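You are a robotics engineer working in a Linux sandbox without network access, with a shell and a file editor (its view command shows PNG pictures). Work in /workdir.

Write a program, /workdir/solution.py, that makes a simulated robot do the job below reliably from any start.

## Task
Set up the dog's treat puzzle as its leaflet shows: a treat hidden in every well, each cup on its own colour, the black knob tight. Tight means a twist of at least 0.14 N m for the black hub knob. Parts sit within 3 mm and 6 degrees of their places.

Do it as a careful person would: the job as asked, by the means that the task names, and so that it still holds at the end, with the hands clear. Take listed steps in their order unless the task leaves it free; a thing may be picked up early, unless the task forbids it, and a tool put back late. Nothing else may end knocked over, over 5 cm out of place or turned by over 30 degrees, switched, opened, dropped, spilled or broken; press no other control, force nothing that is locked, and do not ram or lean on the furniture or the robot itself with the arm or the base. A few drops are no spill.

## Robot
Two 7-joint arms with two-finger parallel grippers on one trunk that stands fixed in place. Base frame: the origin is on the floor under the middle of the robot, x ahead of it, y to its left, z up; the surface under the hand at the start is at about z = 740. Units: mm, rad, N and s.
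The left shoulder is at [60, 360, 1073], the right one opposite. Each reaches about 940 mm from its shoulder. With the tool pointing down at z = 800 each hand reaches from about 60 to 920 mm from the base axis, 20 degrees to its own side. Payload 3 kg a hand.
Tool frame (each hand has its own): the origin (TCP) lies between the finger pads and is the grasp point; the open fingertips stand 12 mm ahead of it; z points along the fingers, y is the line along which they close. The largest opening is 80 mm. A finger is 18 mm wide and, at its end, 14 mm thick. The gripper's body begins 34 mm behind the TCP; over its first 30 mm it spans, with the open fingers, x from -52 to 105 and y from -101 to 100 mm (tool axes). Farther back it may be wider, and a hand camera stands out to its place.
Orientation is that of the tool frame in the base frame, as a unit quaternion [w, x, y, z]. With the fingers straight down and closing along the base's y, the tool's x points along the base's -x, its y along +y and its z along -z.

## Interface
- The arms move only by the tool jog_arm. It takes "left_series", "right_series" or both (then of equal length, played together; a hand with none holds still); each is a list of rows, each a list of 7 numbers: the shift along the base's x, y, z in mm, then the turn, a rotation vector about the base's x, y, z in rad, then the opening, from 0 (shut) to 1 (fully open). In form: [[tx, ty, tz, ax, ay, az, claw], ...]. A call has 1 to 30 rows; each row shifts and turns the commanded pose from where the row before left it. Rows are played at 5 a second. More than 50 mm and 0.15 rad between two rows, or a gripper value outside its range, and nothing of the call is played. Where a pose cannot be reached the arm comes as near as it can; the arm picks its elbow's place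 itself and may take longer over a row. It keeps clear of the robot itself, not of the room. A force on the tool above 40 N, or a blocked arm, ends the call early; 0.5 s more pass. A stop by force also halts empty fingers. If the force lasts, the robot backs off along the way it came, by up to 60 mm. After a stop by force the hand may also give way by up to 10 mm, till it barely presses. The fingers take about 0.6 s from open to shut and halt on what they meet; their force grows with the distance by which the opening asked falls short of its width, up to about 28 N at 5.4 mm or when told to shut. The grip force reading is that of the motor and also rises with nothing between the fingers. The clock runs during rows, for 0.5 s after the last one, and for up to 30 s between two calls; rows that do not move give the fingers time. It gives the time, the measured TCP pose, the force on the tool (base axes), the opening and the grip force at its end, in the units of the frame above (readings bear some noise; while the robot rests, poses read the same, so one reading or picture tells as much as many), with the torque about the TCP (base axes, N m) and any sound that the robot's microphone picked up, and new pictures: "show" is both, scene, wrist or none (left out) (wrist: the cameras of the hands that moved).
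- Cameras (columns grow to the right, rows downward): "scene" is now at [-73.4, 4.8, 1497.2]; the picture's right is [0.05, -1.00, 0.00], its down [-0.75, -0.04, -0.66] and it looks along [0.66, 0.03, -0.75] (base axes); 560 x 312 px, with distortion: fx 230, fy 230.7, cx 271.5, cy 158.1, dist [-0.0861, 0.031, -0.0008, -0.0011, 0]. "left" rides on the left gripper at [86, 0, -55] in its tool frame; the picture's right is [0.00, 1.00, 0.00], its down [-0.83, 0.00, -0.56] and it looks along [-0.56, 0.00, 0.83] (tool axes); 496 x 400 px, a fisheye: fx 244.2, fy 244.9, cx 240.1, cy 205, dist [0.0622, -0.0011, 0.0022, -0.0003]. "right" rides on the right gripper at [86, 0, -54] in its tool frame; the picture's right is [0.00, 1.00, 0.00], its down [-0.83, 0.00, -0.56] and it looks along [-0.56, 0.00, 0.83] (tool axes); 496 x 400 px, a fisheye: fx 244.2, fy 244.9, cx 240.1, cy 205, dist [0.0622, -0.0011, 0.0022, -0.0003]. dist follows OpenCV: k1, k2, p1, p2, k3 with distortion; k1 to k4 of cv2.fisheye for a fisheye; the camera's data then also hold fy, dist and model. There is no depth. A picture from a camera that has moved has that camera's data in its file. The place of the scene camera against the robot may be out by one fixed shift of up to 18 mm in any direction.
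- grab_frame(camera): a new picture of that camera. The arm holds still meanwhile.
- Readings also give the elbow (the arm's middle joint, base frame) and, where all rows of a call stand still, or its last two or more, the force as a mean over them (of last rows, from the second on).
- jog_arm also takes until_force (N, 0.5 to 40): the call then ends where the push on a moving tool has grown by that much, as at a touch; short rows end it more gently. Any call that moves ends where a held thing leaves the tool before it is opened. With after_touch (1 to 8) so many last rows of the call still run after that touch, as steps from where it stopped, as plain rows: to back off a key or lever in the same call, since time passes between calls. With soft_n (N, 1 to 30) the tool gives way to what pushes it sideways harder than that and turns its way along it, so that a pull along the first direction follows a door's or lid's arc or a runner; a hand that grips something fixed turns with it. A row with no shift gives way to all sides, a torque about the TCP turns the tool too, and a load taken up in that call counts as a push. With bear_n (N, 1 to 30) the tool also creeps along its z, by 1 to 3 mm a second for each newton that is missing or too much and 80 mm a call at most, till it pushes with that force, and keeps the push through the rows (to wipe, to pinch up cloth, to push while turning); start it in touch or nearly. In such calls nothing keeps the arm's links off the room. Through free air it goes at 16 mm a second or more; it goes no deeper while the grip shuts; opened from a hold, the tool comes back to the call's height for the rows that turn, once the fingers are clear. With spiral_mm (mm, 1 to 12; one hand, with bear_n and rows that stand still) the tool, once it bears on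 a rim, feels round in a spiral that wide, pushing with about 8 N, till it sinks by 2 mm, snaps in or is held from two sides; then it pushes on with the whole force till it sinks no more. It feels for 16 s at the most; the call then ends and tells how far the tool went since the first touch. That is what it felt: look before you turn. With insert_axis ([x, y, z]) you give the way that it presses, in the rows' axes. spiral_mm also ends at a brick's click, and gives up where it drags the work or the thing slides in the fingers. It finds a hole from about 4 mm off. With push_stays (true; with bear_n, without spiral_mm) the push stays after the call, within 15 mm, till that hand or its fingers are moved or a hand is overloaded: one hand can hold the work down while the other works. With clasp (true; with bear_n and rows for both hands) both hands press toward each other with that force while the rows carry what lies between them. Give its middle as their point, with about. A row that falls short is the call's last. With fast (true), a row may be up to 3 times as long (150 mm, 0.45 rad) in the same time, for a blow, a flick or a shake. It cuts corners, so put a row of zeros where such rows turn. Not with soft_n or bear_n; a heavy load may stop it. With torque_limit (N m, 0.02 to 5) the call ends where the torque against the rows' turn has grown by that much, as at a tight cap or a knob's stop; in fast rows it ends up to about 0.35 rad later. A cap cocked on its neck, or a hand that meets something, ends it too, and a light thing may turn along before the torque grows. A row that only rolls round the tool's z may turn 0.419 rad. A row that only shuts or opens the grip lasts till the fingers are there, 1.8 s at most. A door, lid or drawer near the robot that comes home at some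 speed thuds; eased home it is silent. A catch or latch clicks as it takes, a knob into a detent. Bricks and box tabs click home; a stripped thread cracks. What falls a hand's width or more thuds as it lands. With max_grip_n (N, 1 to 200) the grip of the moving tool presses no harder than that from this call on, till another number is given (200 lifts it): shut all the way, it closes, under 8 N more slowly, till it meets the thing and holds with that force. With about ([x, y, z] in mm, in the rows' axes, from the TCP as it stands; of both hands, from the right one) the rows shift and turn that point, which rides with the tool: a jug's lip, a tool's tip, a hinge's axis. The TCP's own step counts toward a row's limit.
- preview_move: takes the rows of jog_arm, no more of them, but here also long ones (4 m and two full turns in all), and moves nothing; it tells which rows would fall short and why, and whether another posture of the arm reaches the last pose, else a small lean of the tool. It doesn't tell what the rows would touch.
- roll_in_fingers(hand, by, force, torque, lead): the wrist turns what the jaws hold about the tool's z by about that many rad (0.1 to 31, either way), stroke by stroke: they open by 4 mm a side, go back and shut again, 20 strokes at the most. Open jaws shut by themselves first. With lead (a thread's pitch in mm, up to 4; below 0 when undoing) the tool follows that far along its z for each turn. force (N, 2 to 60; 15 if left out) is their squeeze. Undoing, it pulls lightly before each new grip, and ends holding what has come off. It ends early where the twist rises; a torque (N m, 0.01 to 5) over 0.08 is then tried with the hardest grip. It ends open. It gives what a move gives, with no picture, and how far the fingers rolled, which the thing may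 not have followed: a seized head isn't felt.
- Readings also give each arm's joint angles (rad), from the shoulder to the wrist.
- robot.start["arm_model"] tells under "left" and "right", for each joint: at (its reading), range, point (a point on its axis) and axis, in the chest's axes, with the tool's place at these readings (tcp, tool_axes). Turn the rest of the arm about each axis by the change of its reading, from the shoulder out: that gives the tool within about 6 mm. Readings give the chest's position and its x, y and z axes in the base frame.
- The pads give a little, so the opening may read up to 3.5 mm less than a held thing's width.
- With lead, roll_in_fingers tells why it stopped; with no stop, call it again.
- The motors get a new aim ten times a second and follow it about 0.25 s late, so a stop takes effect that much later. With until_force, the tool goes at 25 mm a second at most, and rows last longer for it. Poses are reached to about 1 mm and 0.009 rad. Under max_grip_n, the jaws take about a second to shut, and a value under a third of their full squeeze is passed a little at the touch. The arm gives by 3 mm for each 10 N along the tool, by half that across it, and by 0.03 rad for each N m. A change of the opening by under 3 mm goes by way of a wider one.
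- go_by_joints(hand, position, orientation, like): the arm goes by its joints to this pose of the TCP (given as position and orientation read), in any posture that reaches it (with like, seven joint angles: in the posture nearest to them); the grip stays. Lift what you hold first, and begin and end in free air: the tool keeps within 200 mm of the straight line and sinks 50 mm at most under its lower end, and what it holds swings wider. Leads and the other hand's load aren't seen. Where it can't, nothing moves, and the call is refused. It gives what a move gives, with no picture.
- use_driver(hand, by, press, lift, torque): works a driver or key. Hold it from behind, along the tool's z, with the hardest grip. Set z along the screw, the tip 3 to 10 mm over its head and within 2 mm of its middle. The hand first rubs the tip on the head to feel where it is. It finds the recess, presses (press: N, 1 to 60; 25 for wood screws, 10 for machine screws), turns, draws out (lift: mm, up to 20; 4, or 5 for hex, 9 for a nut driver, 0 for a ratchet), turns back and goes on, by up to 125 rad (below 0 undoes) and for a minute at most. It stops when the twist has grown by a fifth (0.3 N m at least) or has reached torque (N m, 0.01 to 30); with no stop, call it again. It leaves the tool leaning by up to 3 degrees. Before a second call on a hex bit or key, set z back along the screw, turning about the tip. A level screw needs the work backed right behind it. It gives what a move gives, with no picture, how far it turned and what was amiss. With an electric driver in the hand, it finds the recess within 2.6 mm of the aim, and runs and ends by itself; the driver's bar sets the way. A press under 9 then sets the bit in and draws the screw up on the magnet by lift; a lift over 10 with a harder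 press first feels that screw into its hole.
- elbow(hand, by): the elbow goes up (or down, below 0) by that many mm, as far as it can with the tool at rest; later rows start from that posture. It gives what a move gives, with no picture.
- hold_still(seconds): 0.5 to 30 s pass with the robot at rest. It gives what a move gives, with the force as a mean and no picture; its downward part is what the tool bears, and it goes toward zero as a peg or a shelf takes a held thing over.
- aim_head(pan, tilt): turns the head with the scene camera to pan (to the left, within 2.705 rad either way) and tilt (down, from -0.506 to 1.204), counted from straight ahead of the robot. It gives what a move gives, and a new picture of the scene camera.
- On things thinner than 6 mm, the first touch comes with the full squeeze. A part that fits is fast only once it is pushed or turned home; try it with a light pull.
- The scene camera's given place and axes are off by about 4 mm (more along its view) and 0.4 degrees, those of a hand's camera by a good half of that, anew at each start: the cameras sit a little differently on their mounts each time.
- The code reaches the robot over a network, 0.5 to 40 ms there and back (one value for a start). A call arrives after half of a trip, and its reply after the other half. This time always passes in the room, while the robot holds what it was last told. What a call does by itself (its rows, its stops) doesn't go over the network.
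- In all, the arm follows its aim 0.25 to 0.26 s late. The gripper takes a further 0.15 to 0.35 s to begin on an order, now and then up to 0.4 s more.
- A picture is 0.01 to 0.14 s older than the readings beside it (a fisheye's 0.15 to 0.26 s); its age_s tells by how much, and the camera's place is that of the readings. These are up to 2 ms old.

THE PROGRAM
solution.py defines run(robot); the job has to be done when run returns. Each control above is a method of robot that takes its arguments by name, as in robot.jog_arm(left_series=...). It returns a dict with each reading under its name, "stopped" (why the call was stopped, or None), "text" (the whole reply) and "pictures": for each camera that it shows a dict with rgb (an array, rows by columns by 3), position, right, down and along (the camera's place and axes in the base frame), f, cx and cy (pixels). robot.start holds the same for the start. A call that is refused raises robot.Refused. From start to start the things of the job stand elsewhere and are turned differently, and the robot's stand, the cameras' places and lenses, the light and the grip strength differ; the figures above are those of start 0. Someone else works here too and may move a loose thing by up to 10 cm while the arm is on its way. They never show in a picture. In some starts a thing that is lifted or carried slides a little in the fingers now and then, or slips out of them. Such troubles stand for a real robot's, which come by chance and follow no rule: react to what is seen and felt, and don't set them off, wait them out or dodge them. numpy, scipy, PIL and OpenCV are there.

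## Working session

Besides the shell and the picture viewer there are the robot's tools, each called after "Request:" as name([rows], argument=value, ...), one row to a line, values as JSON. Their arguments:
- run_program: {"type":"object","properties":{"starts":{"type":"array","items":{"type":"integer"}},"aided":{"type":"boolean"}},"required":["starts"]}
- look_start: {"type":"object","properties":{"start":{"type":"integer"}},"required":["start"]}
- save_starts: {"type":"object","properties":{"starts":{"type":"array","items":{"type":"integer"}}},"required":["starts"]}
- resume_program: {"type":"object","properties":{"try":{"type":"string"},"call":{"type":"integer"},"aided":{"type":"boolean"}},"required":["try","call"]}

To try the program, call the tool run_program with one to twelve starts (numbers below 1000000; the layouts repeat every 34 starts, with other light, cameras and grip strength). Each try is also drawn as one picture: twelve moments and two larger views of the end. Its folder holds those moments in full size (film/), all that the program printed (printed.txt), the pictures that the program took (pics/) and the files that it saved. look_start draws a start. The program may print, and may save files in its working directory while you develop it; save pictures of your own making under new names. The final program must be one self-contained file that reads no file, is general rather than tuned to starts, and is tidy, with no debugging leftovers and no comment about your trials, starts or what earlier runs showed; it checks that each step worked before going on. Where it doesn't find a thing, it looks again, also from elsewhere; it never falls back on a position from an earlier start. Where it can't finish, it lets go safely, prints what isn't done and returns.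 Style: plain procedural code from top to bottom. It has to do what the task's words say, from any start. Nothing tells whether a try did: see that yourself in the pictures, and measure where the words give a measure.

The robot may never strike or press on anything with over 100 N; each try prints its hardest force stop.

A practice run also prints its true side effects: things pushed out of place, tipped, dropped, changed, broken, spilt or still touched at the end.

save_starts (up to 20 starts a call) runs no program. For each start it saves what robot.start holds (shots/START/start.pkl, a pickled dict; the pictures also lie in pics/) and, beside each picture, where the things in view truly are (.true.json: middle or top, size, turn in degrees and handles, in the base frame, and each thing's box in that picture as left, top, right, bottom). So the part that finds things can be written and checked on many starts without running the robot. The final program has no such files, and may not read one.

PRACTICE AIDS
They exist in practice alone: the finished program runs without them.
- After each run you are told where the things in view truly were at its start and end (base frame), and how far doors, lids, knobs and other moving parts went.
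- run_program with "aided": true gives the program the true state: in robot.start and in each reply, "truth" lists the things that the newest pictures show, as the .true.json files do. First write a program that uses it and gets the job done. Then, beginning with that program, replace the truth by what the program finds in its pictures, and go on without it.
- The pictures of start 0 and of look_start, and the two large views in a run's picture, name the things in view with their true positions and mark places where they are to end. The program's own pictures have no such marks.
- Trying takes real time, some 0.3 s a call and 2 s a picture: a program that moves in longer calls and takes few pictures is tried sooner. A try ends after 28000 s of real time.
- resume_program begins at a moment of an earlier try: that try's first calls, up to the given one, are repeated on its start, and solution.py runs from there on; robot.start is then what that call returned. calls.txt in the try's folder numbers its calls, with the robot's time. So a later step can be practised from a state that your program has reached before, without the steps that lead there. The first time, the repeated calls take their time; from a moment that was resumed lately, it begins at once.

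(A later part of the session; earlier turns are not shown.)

```bash
cd /workdir && cat src/i_steps.py
```

```text
# ---------------------------------------------------------------- the leaflet's steps

PLACES = dict(treat=[(*at, -9) for at in WELLS], cover=[(50, y, 15) for y in (TRACK_Y, -TRACK_Y)],
              peg=[(*at, 6) for at in PEG_HOLES], wheel=[(0, 0, 10)], knob=[(0, 0, 30)])
SET_DOWN = dict(cover=-100 * X, knob=7 * Z)  # from its place, where a part is set down to be slid or screwed home
SEATED = dict(MARKS, treat=[('treat', [lathe([(10, 6.5)])], 1)], peg=[('grey', SHAPE['peg'][1:], 1)])  # what shows
KNOB_TORQUE, KNOB_LEAD = 0.2, 1.2


def open_places(kind):
    """The places on the base that still want a part of this kind."""
    places = [(*S['rings'][kind], 17)] if kind in CUPS else PLACES[kind]
    return [place for place in places if place not in [part['place'] for part in S['parts']]]


def choose(kind, goal):
    """The loose part to take next and the hand for it: one that can go straight to its place if there is one."""
    parts = sorted(loose(kind), key=lambda part: norm(part['pose'][0] - goal[0]))
    for planner in (lambda part: direct_plan(part, goal, surroundings(part)), lambda part: make_plan(part, goal)):
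        for part in parts:
            plan = planner(part)
            if plan:
                return part, plan['hand']
    return parts[0], nearest_hand(parts[0]['pose'][0])


def fetch(kind, goal, barred):
    """Pick up a loose part, by another grip than those that have failed. Returns the plan if a hand holds it."""
    part, hand = choose(kind, goal)
    part, pictures = inspect(hand, part)
    while part:
        plan = make_plan(part, goal, barred)
        if not plan:
            barred.clear()
            break
        if can_travel(plan['hand'], plan['grip']):
            if pick(part, plan, pictures):
                return plan
            part = None
        barred.append(plan)
    return None


def bring(kind, place, barred):
    """Try once to bring a part to this place. Returns the hand that still holds it there, if any."""
    plan = fetch(kind, on_base(place), barred)
    if not plan:
        return None
    hand = plan['hand']
    if plan['relay']:
        put_aside(hand, *plan['relay'])
    elif plan['hold'][1][2, 2] > 0.7:
        hand = turn_over(hand)
    elif set_in(hand, place):
        return hand
    if holding(hand):
        barred.append(plan)
        put_away(hand, on_base(place), compose(plan['grip'], plan['hold']))
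    if holding(hand):
        raise Stuck(f'there is no spot to put the {NAME[kind]} down')
    if S['held'][hand]:
        look_for_lost(hand)
    return None


def handiest(poses):
    """The hand for which these poses are least awkward."""
    return min(HANDS, key=lambda hand: sum(strain(hand, pose) for pose in poses) + (hand != S['working']))


def slide_home(place, offset):
    """Push a cover from this offset along its track to the stop, with shut fingers behind its handle."""
    def behind(x, aside, height=29):
        return on_base((x - 23.5, place[1] + aside, height))[0], S['base'][1] @ turn(-0.25 * Y) @ DOWN

    x, hand = place[0] + offset[0], handiest([behind(place[0] + 4, 0)])
    if not travel(hand, behind(x - 10, 0, 59), 0):
        return
    for aside in (0, 4, -4):
        if move(hand, behind(x - 10, aside), 5, until_force=3) and settle(hand, behind(x - 10, aside)):
            if x > place[0] - 8 or move(hand, behind(place[0] - 8, aside), 5, until_force=3):
                nudge(hand, S['base'][1] @ X * 12, 0.8, until_force=2)
            x = to_local(S['base'], tool(hand)[0])[0] + 23.5
        nudge(hand, S['base'][1] @ X * -6)
        if x > place[0] - 2:
            break
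    nudge(hand, 30 * Z, 12)


def screw_home(hand, place, high):
    """Turn the knob, which is that high over its place, till it is tight. The grip is put right between turns."""
    for by in (3, 31, 31, 31, 31):
        S['reading'] = S['robot'].roll_in_fingers(hand=hand, by=by, force=20, torque=KNOB_TORQUE, lead=KNOB_LEAD)
        S['held'][hand] = None
        high = max(0, high - S['reading']['fingers rolled'] * KNOB_LEAD / (2 * np.pi))
        gone = S['reading'][hand + '_grip_width'] < WIDTH['knob'] - 6
        S['tight'] = 'rose to the torque' in S['reading']['text'] and not gone
        set_opening(hand, WIDTH['knob'] + 14)
        position, R = tool(hand)
        position[2] = on_base(place)[0][2] + high + 5.5
        upright = position, turn(Z * lean_and_yaw(R @ DOWN)[1]) @ DOWN
        if S['tight'] or gone or not move(hand, upright, 2, until_force=3):
            break
    nudge(hand, 40 * Z, 12)


def tighten(place, high):
    """Take hold of the knob on its post and screw it home."""
    point = on_base(place)[0] + (high + 5.5) * Z
    hand = nearest_hand(point)
    grip = point, turn(Z * middle_yaw(hand, point)) @ DOWN
    if travel(hand, shifted(grip, 30 * Z), WIDTH['knob'] + 14) and move(hand, grip, 3, until_force=3):
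        settle(hand, grip)
        screw_home(hand, place, high)


def turn_wheel(wheel, yaw):
    """Take one fin of the wheel between the fingers and lead it back from this yaw."""
    def at_fin(yaw, side, way):
        R = wheel['pose'][1] @ turn(Z * yaw)
        return wheel['pose'][0] + R @ [0, 38.5 * side, 11], R @ turn(Z * way * np.pi / 2) @ DOWN

    around, options = surroundings(wheel), []
    for hand in HANDS:
        for fin in ((1, 1), (1, -1), (-1, 1), (-1, -1)):
            poses = [at_fin(yaw * share, *fin) for share in (1, 0.67, 0.33, 0)]
            options.append((sum(strain(hand, pose) + crowding(pose, 22, around) for pose in poses), hand, poses))
    cost, hand, poses = min(options, key=lambda option: option[0] + (option[1] != S['working']))
    if cost < np.inf and travel(hand, shifted(poses[0], 40 * Z), 22):
        if move(hand, poses[0], 4, until_force=3) and play(hand, path_through(hand, poses[1:], 3), until_force=4):
            settle(hand, poses[-1])
            set_opening(hand, 9)
            set_opening(hand, 22)
        nudge(hand, 40 * Z, 12)


def reseat(place, offset):
    """Take a peg that leans in its hole by its head, draw it upright and out, and set it in again."""
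    seat, lean = shifted(on_base(place), Z * max(0, offset[2] - 2)), S['base'][1] @ X * 1.5 * offset[0]
    grips = [(seat[0] + lean + Z * (PADS_AT['peg'] + 7), seat[1] @ turn(Z * spin) @ DOWN) for spin in (0, np.pi)]
    hand, grip = min(((hand, grip) for hand in HANDS for grip in grips), key=lambda option: strain(*option))
    if not travel(hand, shifted(grip, 35 * Z), 54):
        return
    if move(hand, grip, 3, until_force=3) and abs(set_opening(hand, 0) - WIDTH['peg']) < 5:
        S['held'][hand] = 'peg', compose(inverse(shifted(grip, -lean)), seat)
        nudge(hand, -lean, 1, until_force=4)
        nudge(hand, 20 * Z, 2, until_force=6)
        insert(hand, on_base(place), 0)
    let_go(hand)


def offset_of(part, pictures):
    """The pose of a set part against its place, as the pictures show it; None if they show no such part there."""
    kind, goal = part['kind'], part['pose']
    if len(pictures) < 2:
        return None
    above = solids_of([other for other in S['parts'] if other['place'] and other['place'][2] > part['place'][2]])
    above += [(S['base'], rail) for rail in RAILS if kind in ('treat', 'cover', 'peg')]
    views = [dict(picture, hidden=silhouette(picture, above, 2)) for picture in pictures]
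    spread = [4, 4, 4, 0.05, 0.05, 0.4 if kind in ORIENTED else FIXED]
    starts = [(shift, R) for R in (attitudes(kind)[0] if kind == 'wheel' else [np.eye(3)])
              for shift in np.linspace(0 * X, SET_DOWN.get(kind, 0), dict(cover=11, knob=2).get(kind, 1))]
    pose, shares, _ = max((fit(views, SEATED[kind], compose(goal, start), spread, (7, 5, 3, 2, 2)) for start in starts),
                          key=lambda found: found[1].mean())
    if shares.mean() > 0.33 and filled(SEATED[kind], views, pose) > 0.42:
        return compose(inverse(goal), pose)
    return None


def yaw_of(offset):
    return wrap(lean_and_yaw(offset[1])[1], np.pi)


def seated(kind, offset):
    """Whether a part at this offset from its place is as it should be."""
    near = offset and np.abs(offset[0]).max() < dict(treat=4.5, peg=3).get(kind, 2.5) and tilt_of(offset) < 5 * DEG
    return bool(near) and (kind != 'wheel' or abs(yaw_of(offset)) < 3 * DEG) and (kind != 'knob' or S['tight'])


def put_right(part, offset):
    """Set in again, slide, turn or screw home a part that is nearly in place. Returns whether it was such a part."""
    (x, y, z), kind, place = offset[0], part['kind'], part['place']
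    if kind == 'peg' and np.hypot(x, y) < 10:
        reseat(place, offset[0])
    elif tilt_of(offset) > 5 * DEG or abs(y) > 2.5:
        return False
    elif kind == 'cover' and x < 0 and abs(z) < 2.5 and any(hole[1] == place[1] for hole in open_places('peg')):
        slide_home(place, offset[0])
    elif kind == 'wheel' and max(abs(x), abs(z)) < 2.5:
        turn_wheel(part, yaw_of(offset))
    elif kind == 'knob' and abs(x) < 2.5 and z < 10:
        tighten(place, max(0, z))
    else:
        return False
    return True


def check(kind, place):
    """Look whether a part sits in this place, put it right if it nearly does, and note it as set if it does."""
    part, pictures = dict(kind=kind, pose=on_base(place), place=place), []
    S['parts'].append(part)
    for _ in range(5):
        hand = nearest_hand(part['pose'][0])
        for _ in range(1 if pictures else 2):
            pictures += filter(None, [look_at(hand, part['pose'][0], pictures, 150)])
        if not follow_base(pictures[-2:]):
            before = part['pose'][0]
            locate_base(hand)
            if norm(part['pose'][0] - before) > 2:
                pictures = two_views(hand, part['pose'][0], 150)
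        offset = offset_of(part, pictures[-2:])
        if seated(kind, offset):
            return True
        if offset and (kind != 'peg' or len(pictures) > 2) and put_right(part, offset):
            pictures = []
    forget(part)
    update(pictures[-2:], part['pose'][0], 125)
    return False


def search(kind):
    """Look for parts that have gone missing: over the table, and in the places into which they may have fallen."""
    for _ in range(4):
        survey()
        for place in open_places(kind):
            if len(loose(kind)) < wanted(kind):
                check(kind, place)
        if loose(kind) or not wanted(kind):
            return
    raise Stuck(f'no {NAME[kind]} is to be found')


def set_all(kind):
    """Do one step of the leaflet: fill every place for this kind of part."""
    barred, missed = [], 0
    for _ in range(10 + 3 * wanted(kind)):
        if wanted(kind) - len(loose(kind)) > missed or wanted(kind) and not loose(kind):
            search(kind)
        missed = max(0, wanted(kind) - len(loose(kind)))
        if not wanted(kind):
            return
        place = open_places(kind)[0]
        hand = bring(kind, np.add(place, SET_DOWN.get(kind, 0)), barred)
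        if not hand:
            continue
        if kind == 'knob':
            screw_home(hand, place, SET_DOWN[kind][2])
        else:
            let_go(hand)
        if kind == 'cover':
            slide_home(place, SET_DOWN[kind])
        check(kind, place)
    if wanted(kind):
        raise Stuck(f"a {NAME[kind]} couldn't be brought to its place")


def review():
    """Look at all the set parts that are not hidden, since a later step may have disturbed them."""
    pictures = two_views(nearest_hand(S['base'][0]), S['base'][0], 220)
    follow_base(pictures)
    lids = [part['place'] for part in S['parts'] if part['place'] and part['kind'] != 'treat']
    for part in [part for part in S['parts'] if part['place']]:
        hidden = part['kind'] == 'treat' and any(norm(np.subtract(lid, part['place'])[:2]) < 35 for lid in lids)
        if not hidden and not seated(part['kind'], offset_of(part, pictures)):
            forget(part)
            check(part['kind'], part['place'])


def clear_hands():
    """Put down what is still held, and take the hands out of the way."""
    for hand in HANDS:
        if holding(hand):
            nudge(hand, Z * (S['deck'] + TABLE_Z + 12 - tool(hand)[0][2]), 3, until_force=3)
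            let_go(hand)
    if S['working']:
        park(S['working'])


def run(robot):
    S.update(robot=robot, reading=robot.start, working=None, parts=[], surveys=0, wood={}, tight=False,
             deck=TABLE_HEIGHT - TABLE_Z, opening=dict.fromkeys(HANDS, 80), held=dict.fromkeys(HANDS),
             mount=dict.fromkeys(HANDS, (np.zeros(3), np.eye(3))))
    try:
        get_bearings()
        for _ in range(2 * len(SHAPE)):
            steps = [kind for kind in SHAPE if wanted(kind)]
            if steps:
                set_all(steps[0])
                review()
    except (Stuck, robot.Refused) as trouble:
        print(f'Stopped: {trouble}.')
    clear_hands()
    undone = [f'{wanted(kind)} x {NAME[kind]} not in place' for kind in SHAPE if wanted(kind)]
    undone += [] if S['tight'] else ['the knob not tight']
    print('Not done: ' + ', '.join(undone) + '.' if undone else 'The puzzle is set up.')
```

```bash
cd /workdir && cat src/g_plan.py
```

```text
# ---------------------------------------------------------------- planning grips

# For each kind: the height on its axis at which the pads hold it; the most that the tool may be pitched against it
# when it is set in, and the slant from which it rights itself (degrees); the heights above its place at which it
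# may be let go; how far above its place it can first touch.
HANDLING = dict(treat=(6, 30, 30, (10.5, 12, 14, 16.5, 18.5, 20.5, 23, 25), 23), cover=(5, 30, 8, [0], 7),
                peg=(11.5, 60, 0, (0, 3, 6), 16), wheel=(4, 30, 8, [0], 32), knob=(1, 0, 15, [0], 4),
                **dict.fromkeys(CUPS, (5, 45, 10, (0, 3), 7)))
PADS_AT, PITCH, SLANT, LET_GO, ENTRY = ({kind: row[k] for kind, row in HANDLING.items()} for k in range(5))
UNDERSIDE = dict(cover=-12, peg=0, knob=-1, **dict.fromkeys(CUPS, -9))  # where the pads hold one that is upside down
SPINS = np.arange(24) * 15 * DEG


def overturned(part):
    return part['kind'] in UNDERSIDE and tilt_of(part['pose']) > 140 * DEG


def way_in(R):
    """The direction in which the open fingers come down past a part."""
    way = R[:, 1] * R[2, 1] - Z
    return way / norm(way)


def grip_width(kind, hold):
    """The width of a part along the line on which the fingers close."""
    foot, *others = (piece[0] for piece in SHAPE[kind])
    held = others[0] if others and to_local(hold, 6 * Z)[2] > foot[:, 2].max() else foot
    return round(np.ptp(to_world(hold, held)[:, 1]))


def strain(hand, pose):
    """How awkward a pose is for the arm."""
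    spare, wrist = spare_reach(hand, pose), wrist_turn(hand, pose)
    if spare < 4 or abs(wrist) > WRIST_RANGE or pose[1][2, 2] > -0.45:
        return np.inf
    return 0.12 * wrist ** 2 + np.arccos(min(1, -pose[1][2, 2])) + 0.03 * max(0, 30 - spare)


def surroundings(without=None):
    """What the fingers may come close to, and what they must keep well off."""
    others = [part for part in S['parts'] if part is not without]
    return boxed(ground()), boxed(solids_of(others) + leaflet() + fridge())


def crowding(pose, opening, around):
    """How tight it is for the hand on its way down to a pose: 0 with room to spare, inf if it would touch."""
    fingers, body = np.split(to_world(pose, hand_points(opening)), [len(finger_points(opening))])
    if gap(fingers, around[0]) < 1.3 or gap(body, around[0]) < 6:
        return np.inf
    room = 12
    for back in (0, 20, 45, 75):
        shift = way_in(pose[1]) * back
        room = min(room, gap(fingers - shift, around[1]), gap(body - shift, around[1]) - 4)
        if room < 3:
            return np.inf
    return 0.08 * (12 - room)


def cheapest(options, extra, enough):
    """The least cost and its result; options begin with a cost, extra(option) gives a further cost and a result."""
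    found = [(np.inf, None)]
    for option in sorted(options, key=lambda option: option[0]):
        if option[0] >= min(cost for cost, _ in found) - 0.05 or len(found) > enough:
            break
        cost, result = extra(option)
        if cost < np.inf:
            found.append((option[0] + cost, result))
    return min(found, key=lambda entry: entry[0])


def resting(kind, point, R):
    """The pose in which a part, turned like this, touches the ground under a point."""
    return np.array([*point[:2], floor_at(point) - corners_of(kind, (np.zeros(3), R))[:, 2].min()]), R


def best_release(hand, kind, hold, goal, slants, around, allowed=bool):
    """The cost of the best way to set a held part down at goal, and the part's pose as it is let go.

    On a spare spot the part may be let go at one of the slants (degrees); for its own place, slants is None.
    """
    if slants:
        poses = [resting(kind, goal[0], turn(Z * spin) @ turn(hold[1][1] * slant * DEG))
                 for spin in SPINS for slant in slants]
    else:
        poses = [(goal[0], goal[1] @ turn(Z * spin)) for spin in ((0, np.pi) if kind in ORIENTED else SPINS)]
    options = [(strain(hand, compose(pose, inverse(hold))) + 4 * tilt_of(compose(inverse(goal), pose)), pose)
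               for pose in poses]
    heights = [0] if slants else LET_GO[kind]

    def extra(option):
        for height in heights:
            pose = shifted(option[1], Z * height)
            cost = crowding(compose(pose, inverse(hold)), grip_width(kind, hold) + 10, around)
            if cost < np.inf and allowed(compose(pose, inverse(hold))):
                return cost + 0.15 * (height - heights[0]), pose
        return np.inf, None

    return cheapest(options, extra, 12)


def grips(part, most_pitch, skews):
    """Ways to grip a part: a cost, the tool's pose, and the part's pose in the tool once the fingers have shut.

    The tool may be spun about the part's axis and pitched about the line on which the fingers close. It may also be
    skew to the part, which then turns into line as the fingers shut.
    """
    kind, pose = part['kind'], part['pose']
    lying = tilt_of(pose) > 60 * DEG
    point, axes = to_world(pose, Z * PADS_AT[kind] * (kind == 'peg' or not lying)), pose[1]
    if overturned(part):
        point, axes = to_world(pose, Z * UNDERSIDE[kind]), pose[1] @ DOWN
    for spin in SPINS[::6] if kind == 'cover' else SPINS:
        for pitch in [pitch for pitch in np.arange(-150, 151, 7.5) if abs(pitch) <= most_pitch]:
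            R = axes @ turn(Z * spin) @ DOWN @ turn(Y * pitch * DEG)
            if R[2, 2] > -0.45 or abs(R[2, 1]) > (0.3 if lying else 0.62):
                continue
            way = way_in(R)
            depth = 6 * R[:, 2] @ way + 9 * abs(R[:, 0] @ way)
            for lift, aside in ((0, 0), (0, 3), (0, -3), (2.5, 0), (5, 0)):
                offset = -6 * R[:, 2] - lift * way + aside * np.cross(way, R[:, 1])
                cost = 1.5 * (abs(pitch) * DEG + (kind == 'cover') * np.sin(spin) ** 2) + 0.25 * lift + 0.1 * abs(aside)
                for skew in skews if depth - lift > 5 else ():
                    askew = turn(np.cross(pose[1][:, 2], R[:, 1]) * skew * DEG * (2 if lying else 1))
                    yield (cost + 5 * abs(skew) * DEG, (point + askew @ offset, askew @ R),
                           compose(inverse((point + offset, R)), pose))


def alike(plan, hand, grip):
    """Whether a grip is much the same as that of a plan."""
    offset, R = compose(inverse(grip), plan['grip'])
    return hand == plan['hand'] and norm(offset) < 15 and norm(turn_vector(R)) < 0.3


def best_grip(part, most_pitch, skews, around, barred, sequel):
    """The plan of the best grip, or None; sequel(hand, hold) gives the cost of what follows, and where that is."""
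    kind, own, sequels = part['kind'], boxed(solids_of([part])), {}

    def extra(option):
        _, hand, grip, hold = option
        key = hand, *np.round(hold[0]), *np.round(hold[1][:, 2], 2), *np.round(hold[1][1] * (kind in ORIENTED), 2)
        if sequels.get(key, [0])[0] == np.inf or any(alike(plan, hand, grip) for plan in barred):
            return np.inf, None
        for slack in (18, 10):
            opening = min(80, grip_width(kind, hold) + slack)
            cost = crowding(grip, opening, around) + 0.05 * (18 - slack)
            if cost < np.inf and gap(to_world(grip, hand_points(opening)), own) > 1.3:
                if key not in sequels:
                    sequels[key] = sequel(hand, hold)
                further, relay = sequels[key]
                return cost + further, dict(hand=hand, grip=grip, hold=hold, opening=opening, relay=relay)
        return np.inf, None

    return cheapest([(cost + strain(hand, grip) + 0.25 * (hand != S['working']), hand, grip, hold)
                     for cost, grip, hold in grips(part, most_pitch, skews) for hand in HANDS], extra, 30)[1]


def direct_plan(part, goal, around, barred=()):
    """A plan that takes a part straight to its place."""
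    return best_grip(part, PITCH[part['kind']], [0], around, barred,
                     lambda hand, hold: (best_release(hand, part['kind'], hold, goal, None, around)[0], None))


def bare_points(kind, start, goal, around):
    """Level points on the table or the board with room for a part, the nearest to its way first."""
    beside = boxed([(S['base'], BODY)] + [(S['bench'], piece) for piece in HOLDERS])
    ring = lathe([(max(WIDTH[kind], np.ptp(SHAPE[kind][0][0][:, 0])) / 2 + 14, 0)])[0]
    found = []
    for point in to_world(S['bench'], grid([-320, -280, -240, -160, -90, -20], np.arange(-320, 321, 40), [0])):
        point = resting(kind, point, np.eye(3))[0]
        room = min(gap(point + ring, beside), gap(point + ring, around[1]))
        if np.ptp(floor_at(point + ring)) == 0 and floor_at(point) < S['base'][0][2] and room > 15:
            found.append((norm(point - start) + norm(point - goal[0]) - 5 * room, point))
    return [point for _, point in sorted(found, key=lambda entry: entry[0])][:30]


def upright_spots(kind, points, goal, around):
    """A few poses in which a part may stand on these points, to be taken from there straight to its place."""
    poses = (resting(kind, point, np.eye(3)) for point in points)
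    return list(islice((pose for pose in poses if direct_plan(dict(kind=kind, pose=pose), goal, around)), 4))


def best_relay(hand, kind, hold, spots, slants, around):
    """The cost of putting a held part down on the best of the spots, and that spot with the slants."""
    def extra(option):
        return best_release(hand, kind, hold, option[1], slants, around)[0], (option[1], slants)

    return cheapest([(0.15 * k, spot) for k, spot in enumerate(spots)], extra, 2)


def upright_slants(kind):
    return sorted({SLANT[kind] * share for share in (-1, -0.5, 0, 0.5, 1)})


def relay_plan(part, spots, slants, skews, around, barred=()):
    """A plan that takes a part to one of the spots."""
    return best_grip(part, 150, skews, around, barred,
                     lambda hand, hold: best_relay(hand, part['kind'], hold, spots, slants, around))


def make_plan(part, goal, barred=()):
    """Hand, grip and opening for a part, and where to put it down if it must be gripped anew; or None.

    A part goes straight to its place if it can, or to the other hand if it is upside down. Else it is first stood on
    a spare spot; one that lies where it can't be raised is first laid where it can.
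    """
    kind, around = part['kind'], surroundings(part)
    if overturned(part):
        plan = best_grip(part, 23, [0], around, barred, lambda hand, hold: (0, None))
    else:
        plan = direct_plan(part, goal, around, barred)
    if plan:
        return plan
    points = bare_points(kind, part['pose'][0], goal, around)
    spots, slants = upright_spots(kind, points, goal, around), upright_slants(kind)
    plan = relay_plan(part, spots, slants, [0], around, barred)
    if not plan and tilt_of(part['pose']) > 60 * DEG:
        laid = (dict(kind=kind, pose=resting(kind, point, turn(Z * way * DEG) @ turn(Y * np.pi / 2)))
                for point in points[:8] for way in (180, 120, 240))
        good = (one['pose'] for one in laid
                if direct_plan(one, goal, around) or relay_plan(one, spots, slants, [0], around))
        plan = relay_plan(part, list(islice(good, 3)), [-90, 90], [0, -6, 6], around, barred)
    return plan or relay_plan(part, spots, slants, [-12, -6, 6, 12], around, barred)
```

```bash
cd /workdir && cat src/c_camera.py src/d_fit.py src/z_dev.py; cat lg.sh
```

```text
# ---------------------------------------------------------------- cameras

def project(picture, points):
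    """The pixels at which a hand camera sees points."""
    q = to_local(picture['pose'], points)
    r = np.hypot(q[..., 0], q[..., 1]) + 1e-9
    angle = np.arctan2(r, q[..., 2])
    scale = angle * np.polyval([*picture['dist'][::-1], 1], angle ** 2) / r
    return q[..., :2] * scale[..., None] * [picture['f'], picture['fy']] + [picture['cx'], picture['cy']]


def rays(picture, pixels):
    """The directions in which a hand camera sees pixels."""
    q = (np.asarray(pixels, float) - [picture['cx'], picture['cy']]) / [picture['f'], picture['fy']]
    r = angle = norm(q, axis=-1, keepdims=True) + 1e-9
    for _ in range(6):
        angle = r / np.polyval([*picture['dist'][::-1], 1], angle ** 2)
    return np.concatenate([q / r * np.sin(angle), np.cos(angle)], -1) @ picture['pose'][1].T


def given_pose(picture):
    u, _, vt = np.linalg.svd(np.array([picture['right'], picture['down'], picture['along']], float).T)
    return np.array(picture['position'], float), u @ vt


def look(hand):
    """Take a picture with a hand's camera."""
    picture = dict(S['robot'].grab_frame(camera=hand)['pictures'][hand])
    picture.update(hand=hand, tool=tool(hand), opening=S['reading'][hand + '_grip_width'])
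    picture['pose'] = compose(given_pose(picture), S['mount'][hand])
    return prepare(picture)


def has_room(pose):
    return gap(to_world(pose, hand_points(60)), obstacles()) > 22


def look_from(hand, pose):
    """Take a picture from a pose, drawn in to where the arm reaches; None if there is no room for the hand."""
    pose = shifted(pose, turn(Z * bearing(hand, pose[0])) @ X * min(0, spare_reach(hand, pose) - 12))
    if not has_room(pose) or not can_travel(hand, pose):
        return None
    travel(hand, pose, None if S['held'][hand] else 60)
    return look(hand)


def view_pose(hand, target, span, wrist, lean, aim):
    """The tool pose that shows a target from span away, in the direction aim of the tool frame."""
    outward = turn(Z * bearing(hand, target)) @ X
    R = turn(np.cross(outward, Z) * lean) @ turn(Z * (middle_yaw(hand, target) + wrist)) @ DOWN
    return target - R @ (CAMERA + span * np.array(aim) / norm(aim)), R


def view_cost(target, sight, earlier):
    """The cost of seeing a point from a direction: from low down, as before, or without the table behind it."""
    alike = max([sight @ (p['pose'][0] - target) / norm(p['pose'][0] - target) for p in earlier] + [0])
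    return (12 * max(0, np.arccos(sight[2]) - 0.65) + 12 * max(0, 0.7 - np.arccos(min(alike, 1)))
            + 0.25 * max(0, off_table(target - 44 * sight) + 16))


def look_at(hand, target, earlier=(), span=170):
    """Take a picture of a point from above, from another side than in the earlier pictures."""
    take_turn(hand)
    here, boxes, options = tool(hand), obstacles(), []
    for lean in (0, 0.35, 0.7):
        for wrist in np.arange(-135, 136, 22.5) * DEG:
            for aim in ((-0.7, 0, 1), (-0.15, 0, 1), (-0.45, 0.55, 1), (-0.45, -0.55, 1)):
                for farther in (0, 60, 130):
                    pose = view_pose(hand, target, span + farther, wrist, lean, aim)
                    sight = (to_world(pose, CAMERA) - target) / (span + farther)
                    cost = abs(wrist - wrist_turn(hand, here)) + 2 * lean + farther / 25
                    if spare_reach(hand, pose) > 12 and abs(wrist_turn(hand, pose)) < WRIST_RANGE:
                        options.append((cost + view_cost(target, sight, earlier), pose))
    poses = (pose for _, pose in sorted(options, key=lambda option: option[0])
             if gap(np.linspace(to_world(pose, CAMERA), target, 14)[:-3], boxes) > 12 and has_room(pose))
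    return next(filter(None, (look_from(hand, pose) for pose in islice(poses, 80))), None)


# ---------------------------------------------------------------- colours and outlines

# Limits of log(red / green), log(blue / green) and log brightness, each against the wood's.
COLOUR = dict(treat=((0.24, 0.85), (-0.5, 0.45), (-9, -0.2)), cover=((0.24, 9), (-9, -0.35), (-9, 9)),
              peg=((-0.4, 0.08), (0.16, 0.6), (-0.45, 9)), wheel=((0.0, 9), (0.6, 9), (-9, 9)),
              knob=((-0.45, 0.3), (-0.4, 0.62), (-9, -0.45)), green=((-9, -0.35), (-9, 0.2), (-9, 9)),
              yellow=((-0.35, 0.33), (-9, -0.3), (-9, 9)), red=((0.62, 9), (-0.5, 0.6), (-1.5, 9)),
              reddish=((0.17, 9), (-9, 0.3), (-9, 9)), grey=((-0.4, 0.08), (0.16, 0.6), (-1.5, 9)))


def pixel_grid(picture, step=1):
    rows, columns = picture['rgb'].shape[:2]
    return np.stack(np.meshgrid(np.arange(0, columns, step), np.arange(0, rows, step)), -1)


def hit(picture, pixels, height):
    """Where the rays of pixels meet a level plane (far away if they don't)."""
    ray, eye = rays(picture, pixels), picture['pose'][0]
    return eye + ray * ((height - eye[2]) / np.minimum(ray[..., 2], -1e-3))[..., None]


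def silhouette(picture, solids, margin=0):
    """The pixels that solids cover."""
    mask = np.zeros(picture['rgb'].shape[:2], np.uint8)
    for pose, piece in solids:
        if np.all(to_local(picture['pose'], to_world(pose, piece[0]))[:, 2] > -100):
            pixels = rim(picture, pose, piece[0], 4)[1]
            cv2.fillPoly(mask, [np.round(pixels).astype(np.int32)], 1)
    return cv2.dilate(mask, np.ones((2 * margin + 1, 2 * margin + 1))) > 0


def prepare(picture):
    """Note which pixels are not hidden by the hand, and their colours against the wood."""
    pixels = pixel_grid(picture)
    middle = (pixels - [picture['cx'], picture['cy']]) / picture['f']
    fingers = [(picture['tool'], block((-10, 10), (s * picture['opening'] / 2, s * (picture['opening'] / 2 + t)), zs))
               for s in (1, -1) for t, zs in ((17, (12, -12)), (28, (-12, -40)))]
    picture['free'] = (norm(middle, axis=-1) < 1.15) & (middle[..., 1] < 0.7 - 0.17 * middle[..., 0] ** 2)
    picture['free'] &= ~silhouette(picture, fingers, 3)
    logs = np.log(cv2.GaussianBlur(picture['rgb'].astype(np.float32), (0, 0), 0.7) + 6)
    ratios = np.stack([logs[..., 0] - logs[..., 1], logs[..., 2] - logs[..., 1], logs.max(2)], -1)
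    at = to_local(S['bench'], hit(picture, pixels[::4, ::4], S['bench'][0][2] + BOARD_Z))
    wood = picture['free'][::4, ::4] & (np.abs(at[..., 0] + 150) < 290) & (np.abs(at[..., 1]) < 400)
    wood &= np.abs(ratios[::4, ::4, 1] + 0.45) < 0.35
    if wood.sum() > 300:
        S['wood'][picture['hand']] = np.median(ratios[::4, ::4][wood], 0)
    picture['colour'] = ratios - S['wood'][picture['hand']]
    picture['light'] = (picture['rgb'].astype(np.float32) / 255) ** 2.2
    picture['cues'] = {'rail': picture['light'][..., 0], 'hole': -picture['light'][..., 2]}
    return picture


def cue(picture, kind):
    """An image that is high on things of this kind: from 0 to 1 for the parts."""
    if kind not in picture['cues']:
        low, high = np.array(COLOUR[kind], np.float32).T
        margin = np.minimum(picture['colour'] - low, high - picture['colour']) / np.float32([0.2, 0.2, 0.5])
        if kind == 'knob':  # shadows on wood are dark too, but less blue
            margin[..., 2] = np.minimum(margin[..., 2], (picture['colour'] @ np.float32([0, 2, -1]) - 1.4) / 0.6)
        picture['cues'][kind] = np.clip(margin.min(2) + 0.5, 0, 1)
    return picture['cues'][kind]


def rim(picture, pose, corners, spacing):
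    """Points along the outline of a convex piece, with their pixels and outward normals."""
    sight = to_world(pose, corners) - picture['pose'][0]
    ahead = sight.mean(0) / norm(sight.mean(0))
    across = np.cross(ahead, picture['pose'][1][:, 1])
    flat = np.c_[sight @ across, sight @ np.cross(ahead, across)] / np.maximum(sight @ ahead, 1)[:, None]
    loop = corners[cv2.convexHull(1000 * flat.astype(np.float32), returnPoints=False)[:, 0]]
    loop = np.vstack([loop, loop[:1]])
    lengths = np.r_[0, np.cumsum(norm(np.diff(project(picture, to_world(pose, loop)), axis=0), axis=1))]
    steps = np.linspace(0, lengths[-1], max(8, int(lengths[-1] / spacing)), endpoint=False)
    points = np.stack([np.interp(steps, lengths, loop[:, k]) for k in range(3)], 1)
    pixels = project(picture, to_world(pose, points))
    normals = (np.roll(pixels, -1, 0) - np.roll(pixels, 1, 0)) @ [[0, -1], [1, 0]]
    normals *= np.sign(np.sum(normals * (pixels - pixels.mean(0)))) / (norm(normals, axis=1, keepdims=True) + 1e-9)
    return points, pixels, normals


def outline(picture, pose, shape, hidden=None):
    """The points of a shape's outline that are in plain view, with their pixels and outward normals."""
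    rims = [rim(picture, pose, piece[0], 2.5) for piece in shape]
    found = []
    for points, pixels, normals in rims:
        at = np.round(pixels + 1.5 * normals).astype(int)
        keep = np.all((at > 3) & (at < np.array(picture['free'].shape[::-1]) - 4), axis=1)
        for mask in [picture['free']] + ([] if hidden is None else [~hidden]):
            keep[keep] = mask[at[keep, 1], at[keep, 0]]
        for _, other, _ in rims:
            if other is not pixels:
                near = keep & np.all((at > other.min(0)) & (at < other.max(0)), axis=1)
                loop = other.astype(np.float32)
                keep[near] = [cv2.pointPolygonTest(loop, (int(u), int(v)), False) < 0 for u, v in at[near]]
        found.append((points[keep], pixels[keep], normals[keep]))
    return [np.concatenate(column) for column in zip(*found)]


def slopes(image, pixels, normals, offsets):
    """How fast an image falls outward, at these offsets along each normal."""
    at = (pixels[:, None] + normals[:, None] * np.r_[offsets[0] - 1, offsets[0] - 0.5, offsets, offsets[-1] + 0.5,
                                                     offsets[-1] + 1][:, None]).astype(np.float32)
    line = cv2.remap(image, at, None, cv2.INTER_LINEAR, borderMode=cv2.BORDER_REPLICATE)
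    return (line[:, :-4] + line[:, 1:-3] - line[:, 3:-1] - line[:, 4:]) / 3


def peaks(strength, offsets, reach):
    """The offset of the peak in each row, near ones preferred, and its height."""
    rows = np.arange(len(strength))
    best = np.argmax((strength * np.exp(-0.5 * (offsets / reach) ** 2))[:, 2:-2], 1) + 2
    best += np.argmax(np.stack([strength[rows, best + k] for k in (-1, 0, 1)]), 0) - 1
    before, top, after = (strength[rows, best + k] for k in (-1, 0, 1))
    return offsets[best] + 0.25 * np.clip((after - before) / (2 * top - before - after + 1e-9), -2, 2), top


def edges(picture, kind, pixels, normals, reach):
    """How far out along each normal the edge of a thing lies, and how clear it is (0 to 1)."""
    offsets = np.arange(-reach - 1, reach + 1.1, 0.5)
    found, top = peaks(slopes(cue(picture, kind), pixels, normals, offsets), offsets, reach)
    if kind not in COLOUR:
        return found, np.clip(top / (0.3 * np.percentile(top, 75) + 0.002), 0, 1)
    if reach <= 3:
        near = np.arange(-2.5, 2.6, 0.5)
        change = norm(slopes(picture['light'] ** 0.7, pixels + normals * found[:, None], normals, near), axis=2)
        found = found + peaks(change, near, 1.5)[0]
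    return found, np.clip(top / 0.12 - 0.25, 0, 1)


def fit(pictures, features, start, spread, reaches, axes=np.eye(3), mount_spread=None):
    """Move a thing from the pose start till its outlines lie on the pictures' edges.

    features lists (kind of cue, shape, 1 for the thing or -1 for a gap in it). spread tells how far the thing may be
    from start, along and about the axes. With mount_spread the camera's mounting is fitted as well.
    Returns the pose, for each picture the share of the outline that fits, and the mounting's correction.
    """
    spread = np.r_[spread, 0.4, [] if mount_spread is None else mount_spread]
    x = np.zeros(len(spread))

    def state(x):
        pose = start[0] + axes @ x[:3], turn(axes @ x[3:6]) @ start[1]
        if mount_spread is None:
            return pose, pictures, None
        mount = x[7:10], turn(x[10:])
        return pose, [dict(picture, pose=compose(picture['pose'], mount)) for picture in pictures], mount

    def misses(x):
        pose, views, _ = state(x)
        return np.concatenate([np.sum((project(views[k], to_world(pose, points)) - edge) * normals, 1) + x[6]
                               for k, points, edge, normals, _ in seen])

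    for reach in reaches:
        pose, views, _ = state(x)
        seen = []
        for k, view in enumerate(views):
            for kind, shape, sign in features:
                points, pixels, normals = outline(view, pose, shape, view.get('hidden'))
                normals = normals * sign
                if len(points):
                    offset, clear = edges(view, kind, pixels, normals, reach)
                    seen.append((k, points, pixels + normals * offset[:, None], normals, clear))
        if not seen:
            return start, np.zeros(len(pictures)), None
        clear = np.concatenate([entry[4] for entry in seen])
        miss = misses(x)
        slope = np.stack([misses(x + step) - miss for step in np.diag(spread * 1e-3)], 1) * 1e3
        change = np.zeros(len(x))
        for _ in range(3):
            weight = 0.3 * clear / (1 + ((miss + slope @ change) / max(0.6, reach / 3)) ** 2)
            change = -np.linalg.solve(slope.T @ (slope * weight[:, None]) + np.eye(len(x)),
                                      slope.T @ (weight * miss) + x / spread)
        x = x + change * spread
    good = clear * np.exp(-0.5 * (misses(x) / 1.2) ** 2)
    which = np.concatenate([np.full(len(entry[1]), entry[0]) for entry in seen])
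    pose, _, mount = state(x)
    return pose, np.array([good[which == k].sum() / max(np.sum(which == k), 12) for k in range(len(pictures))]), mount


BASE_MARKS = [
    ('rail', [block((-12, 85), (y + 15 * s, y + 27 * s), [9.7]) for y in (TRACK_Y, -TRACK_Y) for s in (1, -1)], 1),
    ('hole', RINGS + [lathe([(14.5, -1)], *at) for at in OPEN_WELLS], 1),
    ('hole', [lathe([(6.8, -1)], *at) for at in PEG_HOLES], 1)]
# Glare washes a cover out and shade darkens a peg, so their outlines are traced with wider limits of colour.
MARKS = {kind: [(dict(cover='reddish', peg='grey').get(kind, kind), shape, 1)] for kind, shape in SHAPE.items()}
MARKS['wheel'].append(('wheel', [lathe([(12.3, -7)], x) for x in (29, -29)], -1))


# ================= development only
import pickle, time, traceback
np.set_printoptions(precision=1, suppress=True, linewidth=200)
_F = open('log.txt', 'w'); _PICS = []; _D = dict(depth=0, calls=0, truth=None, t=0)
def log(*a):
    _F.write(f"{_D['t']:6.1f} #{_D['calls']} " + ' ' * _D['depth'] + ' '.join(map(str, a)) + '\n'); _F.flush()
def _kind(name):
    w = name.split(); return w[0] if w[-1] == 'cup' else w[-1]
def _rel(p): return np.asarray(p) - (S['bench'][0] if 'bench' in S else 0)
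def _true(kind, p):
    T = [t for t in _D['truth'] or [] if kind in t['name'] and 'centre' in t]
    if not T: return ''
    t = min(T, key=lambda t: norm(np.array(t['centre']) - p))
    return f"err{p - np.array(t['centre'])} t{t['tilt']} y{t['yaw']}"
def _show(v):
    if isinstance(v, tuple) and len(v) == 2 and isinstance(v[1], np.ndarray) and v[1].shape == (3, 3):
        R = v[1] @ DOWN if v[1][2, 2] < -0.3 else v[1]; l, y = lean_and_yaw(R)
        return f"({_rel(v[0]) if norm(v[0]) > 400 else v[0]} l{norm(l) / DEG:.0f} y{y / DEG:.1f})"
        if 'rgb' in v: return 'pic'
        if 'kind' in v: return f"{v['kind']}{_show(v['pose'])} s{v.get('score', 0):.2f} {_true(v['kind'], v['pose'][0])}"
        return '{' + ' '.join(f'{k}:{_show(x)}' for k, x in v.items()) + '}'
    if isinstance(v, (list, tuple)): return '[' + ' '.join(map(_show, v)) + ']'
    if isinstance(v, float): return f'{v:.1f}'
    return str(v)
class _Robot:
    def __init__(self, robot): self.robot = robot; self.start = robot.start; self.Refused = robot.Refused
    def __getattr__(self, name):
        def call(**kw):
            _D['calls'] += 1
            try: r = getattr(self.robot, name)(**kw)
            except self.Refused as e: log('REFUSED', name, e); raise
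            _D['t'] = r.get('time', _D['t'])
            if r.get('truth'): _D['truth'] = r['truth']['things'] if isinstance(r['truth'], dict) else r['truth']
            known = ('time', 'left_', 'right_', 'chest', 'head', 'left j', 'right j')
            text = ' / '.join(l for l in r['text'].split('\n') if not l.startswith(known))
            h = kw.get('hand') or ('left' if 'left_series' in kw else 'right')
            if 'left_joint angles' in r:
                _D.setdefault('q', []).append((_D['calls'], r['left_joint angles'], r['right_joint angles']))
                if 'bench' in S: _D['room'] = min(_D.get('room', 999), elbow_room('left', np.array([r['left_joint angles']]))[0])
            if name == 'preview_move':
                if 'fall short' in text: log('PREVIEW', text[:300])
            elif name != 'grab_frame' and (r.get('stopped') or name not in ('jog_arm', 'go_by_joints') or 'leant' in text or 'touch' in text or 'bear_n' in kw or 'sound' in text or 'short' in text):
                if 'changed by as much' in text: text = 'TOUCH ' + text.split('as the tool got')[-1]
                log('>', name, {k: v for k, v in kw.items() if 'series' not in k}, _rel(r[h + '_position']), 'F', r[h + '_ft_force'], 'T', r[h + '_wrist_torque'], 'w', r[h + '_grip_width'], '|', r.get('stopped') and 'STOP', text[:420])
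            return r
        return call
def _wrap(name, after=None, before=False):
    f = globals()[name]
    def g(*a, **k):
        if before: log(name, *([before(*a)] if callable(before) else [_show(x) for x in a]))
        _D['depth'] += 1
        try: r = f(*a, **k)
        finally: _D['depth'] -= 1
        note = after(r, *a, **k) if after else _show(r)
        if note is not None: log(name, '->', note)
        return r
    globals()[name] = g
def _pic(r, hand):
    _PICS.append(dict(call=_D['calls'], truth=_D['truth'], base=S['base'], bench=S['bench'], held=S['held'][hand], mount=S['mount'][hand], wood=dict(S['wood']),
                      parts=[dict(p) for p in S['parts']], **{k: v for k, v in r.items() if k not in ('rgb', 'free', 'colour', 'light', 'cues')}))
_fit = fit
def fit(*a, **k):
    r = _fit(*a, **k); _D.setdefault('shares', []).append(r[1]); del _D['shares'][:-4]; return r
def _q(n=1): return ' '.join(str(np.round(q * 100).astype(int)) for q in _D['shares'][-n:])
_wrap('look', _pic)
_wrap('fit_mount', lambda r, p, s: f"{S['base'][0]} yaw {lean_and_yaw(S['base'][1])[1] / DEG:.2f} mount {r[0]} {turn_vector(r[1]) / DEG} {_q()}")
_wrap('touch_deck'); _wrap('survey', before=True); _wrap('look_for_lost', before=True); _wrap('put_away', before=True)
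_wrap('update', lambda r, p, m, radius: '\n        '.join([''] + [_show(q) for q in S['parts'] if not q['place']]) if radius > 200 else None)
_wrap('inspect', lambda r, h, p: h + ' ' + (_show(r[0]) if r[0] else 'GONE ' + _show(p)))
_wrap('make_plan', lambda r, *a: r and f"{r['hand']} {_show(r['grip'])} o{r['opening']} {_show(r['relay'])}" or 'NONE')
_wrap('still_there', lambda r, h, p, _: f"{r[0] - p['pose'][0]} {_true(p['kind'], r[0])} {_q()} fill{_D.get('fill', 0):.2f}" if r else f"MOVED {_q()} fill{_D.get('fill', 0):.2f} {_true(p['kind'], p['pose'][0])}")
_wrap('pick', lambda r, p, plan, _: f"{r} w{S['reading'][plan['hand'] + '_grip_width']} {_show(S['held'][plan['hand']])}")
_wrap('check_hold', lambda r, p: f"{_show(S['held'][p['hand']][1])} pitch{np.arcsin(S['held'][p['hand']][1][1][0, 2]) / DEG:.1f} {_true(S['held'][p['hand']][0], compose(p['tool'], S['held'][p['hand']][1])[0])} {_q(4)}")
_wrap('follow_base', lambda r, p, *a: f"{r} {S['base'][0]} y{lean_and_yaw(S['base'][1])[1] / DEG:.2f} {_q()}")
_wrap('settle', lambda r, h, p, *a: f"{r} {tool(h)[0] - p[0]}" if not r or norm(tool(h)[0] - p[0]) > 1.2 else None)
_wrap('lower', lambda r, h, rel, *a: f"{r:.1f} {_show(rel)} xy{(compose(tool(h), S['held'][h][1])[0] - rel[0])[:2]}")
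_wrap('travel', lambda r, h, e, *a: None if r else f"FAILED {h} {_show(e)} {_show(tool(h))} {S['reading'][h + '_joint angles']}")
_wrap('offset_of', lambda r, p, _: f"{p['kind']} {r and _show(r)} {_q()} fill{_D.get('fill', 0):.2f} goal-true {_true(p['kind'], p['pose'][0])}")
_wrap('filled', lambda r, *a: _D.update(fill=r))
_wrap('bring', lambda *a: None, before=lambda k, p, b: f"{k} {p} barred {len(b)}")
_wrap('check', lambda r, k, p: None if r else f'NOT SET {k} {p}')
_wrap('insert', lambda r, *a: None if r else 'INSERT FAILED')
_wrap('unwind', lambda r, h, *a: f"{h} {_show(tool(h))} {S['reading'][h + '_joint angles']}", before=lambda h, *a: f"{h} {_show(tool(h))} {S['reading'][h + '_joint angles']}")
for _n in ('reseat', 'locate_base', 'search', 'clear_hands', 'review', 'tighten', 'slide_home', 'screw_home'): _wrap(_n, lambda *a: None, before=True)
_wrap('turn_wheel', lambda *a: None, before=lambda w, y: f'{y / DEG:.1f}')
_wrap('ring_of', lambda r, c, p: f'{c} {r}')
_wrap('swing_elbow', lambda r, h, sw: f"{h} {len(sw)} {np.round(sw[-1], 2).tolist()} got {S['reading'][h + '_joint angles']}")
_wrap('turn_over', before=True); _wrap('take_over', lambda r, t, g: f"{S['reading'][t + '_grip_width']} {S['reading'][g + '_grip_width']} {_show(S['held'][t])}", before=True)
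_wrap('put_down', lambda *a: None, before=True)
_run = run
def run(robot):
    t0 = time.time()
    try: _run(_Robot(robot))
    except Exception: log(traceback.format_exc()); print(traceback.format_exc()[-600:])
    log('real', time.time() - t0, 'cpu', time.process_time(), 'room', _D.get('room')); pickle.dump(_PICS, open('log.pkl', 'wb'))
#!/bin/bash
# lg.sh run [from [to]] : log lines by call number
awk -v a=${2:-0} -v b=${3:-99999} '{ if (match($2,/^#[0-9]+$/)) n=substr($2,2)+0; if (n>=a && n<=b) print }' runs/$1/log.txt | grep -v '^        [a-z]' | sed -E "s/ F \[[^]]*\] T \[[^]]*\]//; s/jog_arm //; s/\{'until_force': ([0-9]+)\}/uf\1/; s/ +/ /g; s/\| STOP TOUCH/TOUCH/; s/^ *[0-9.]+ //" | cut -c1-${W:-170}
```

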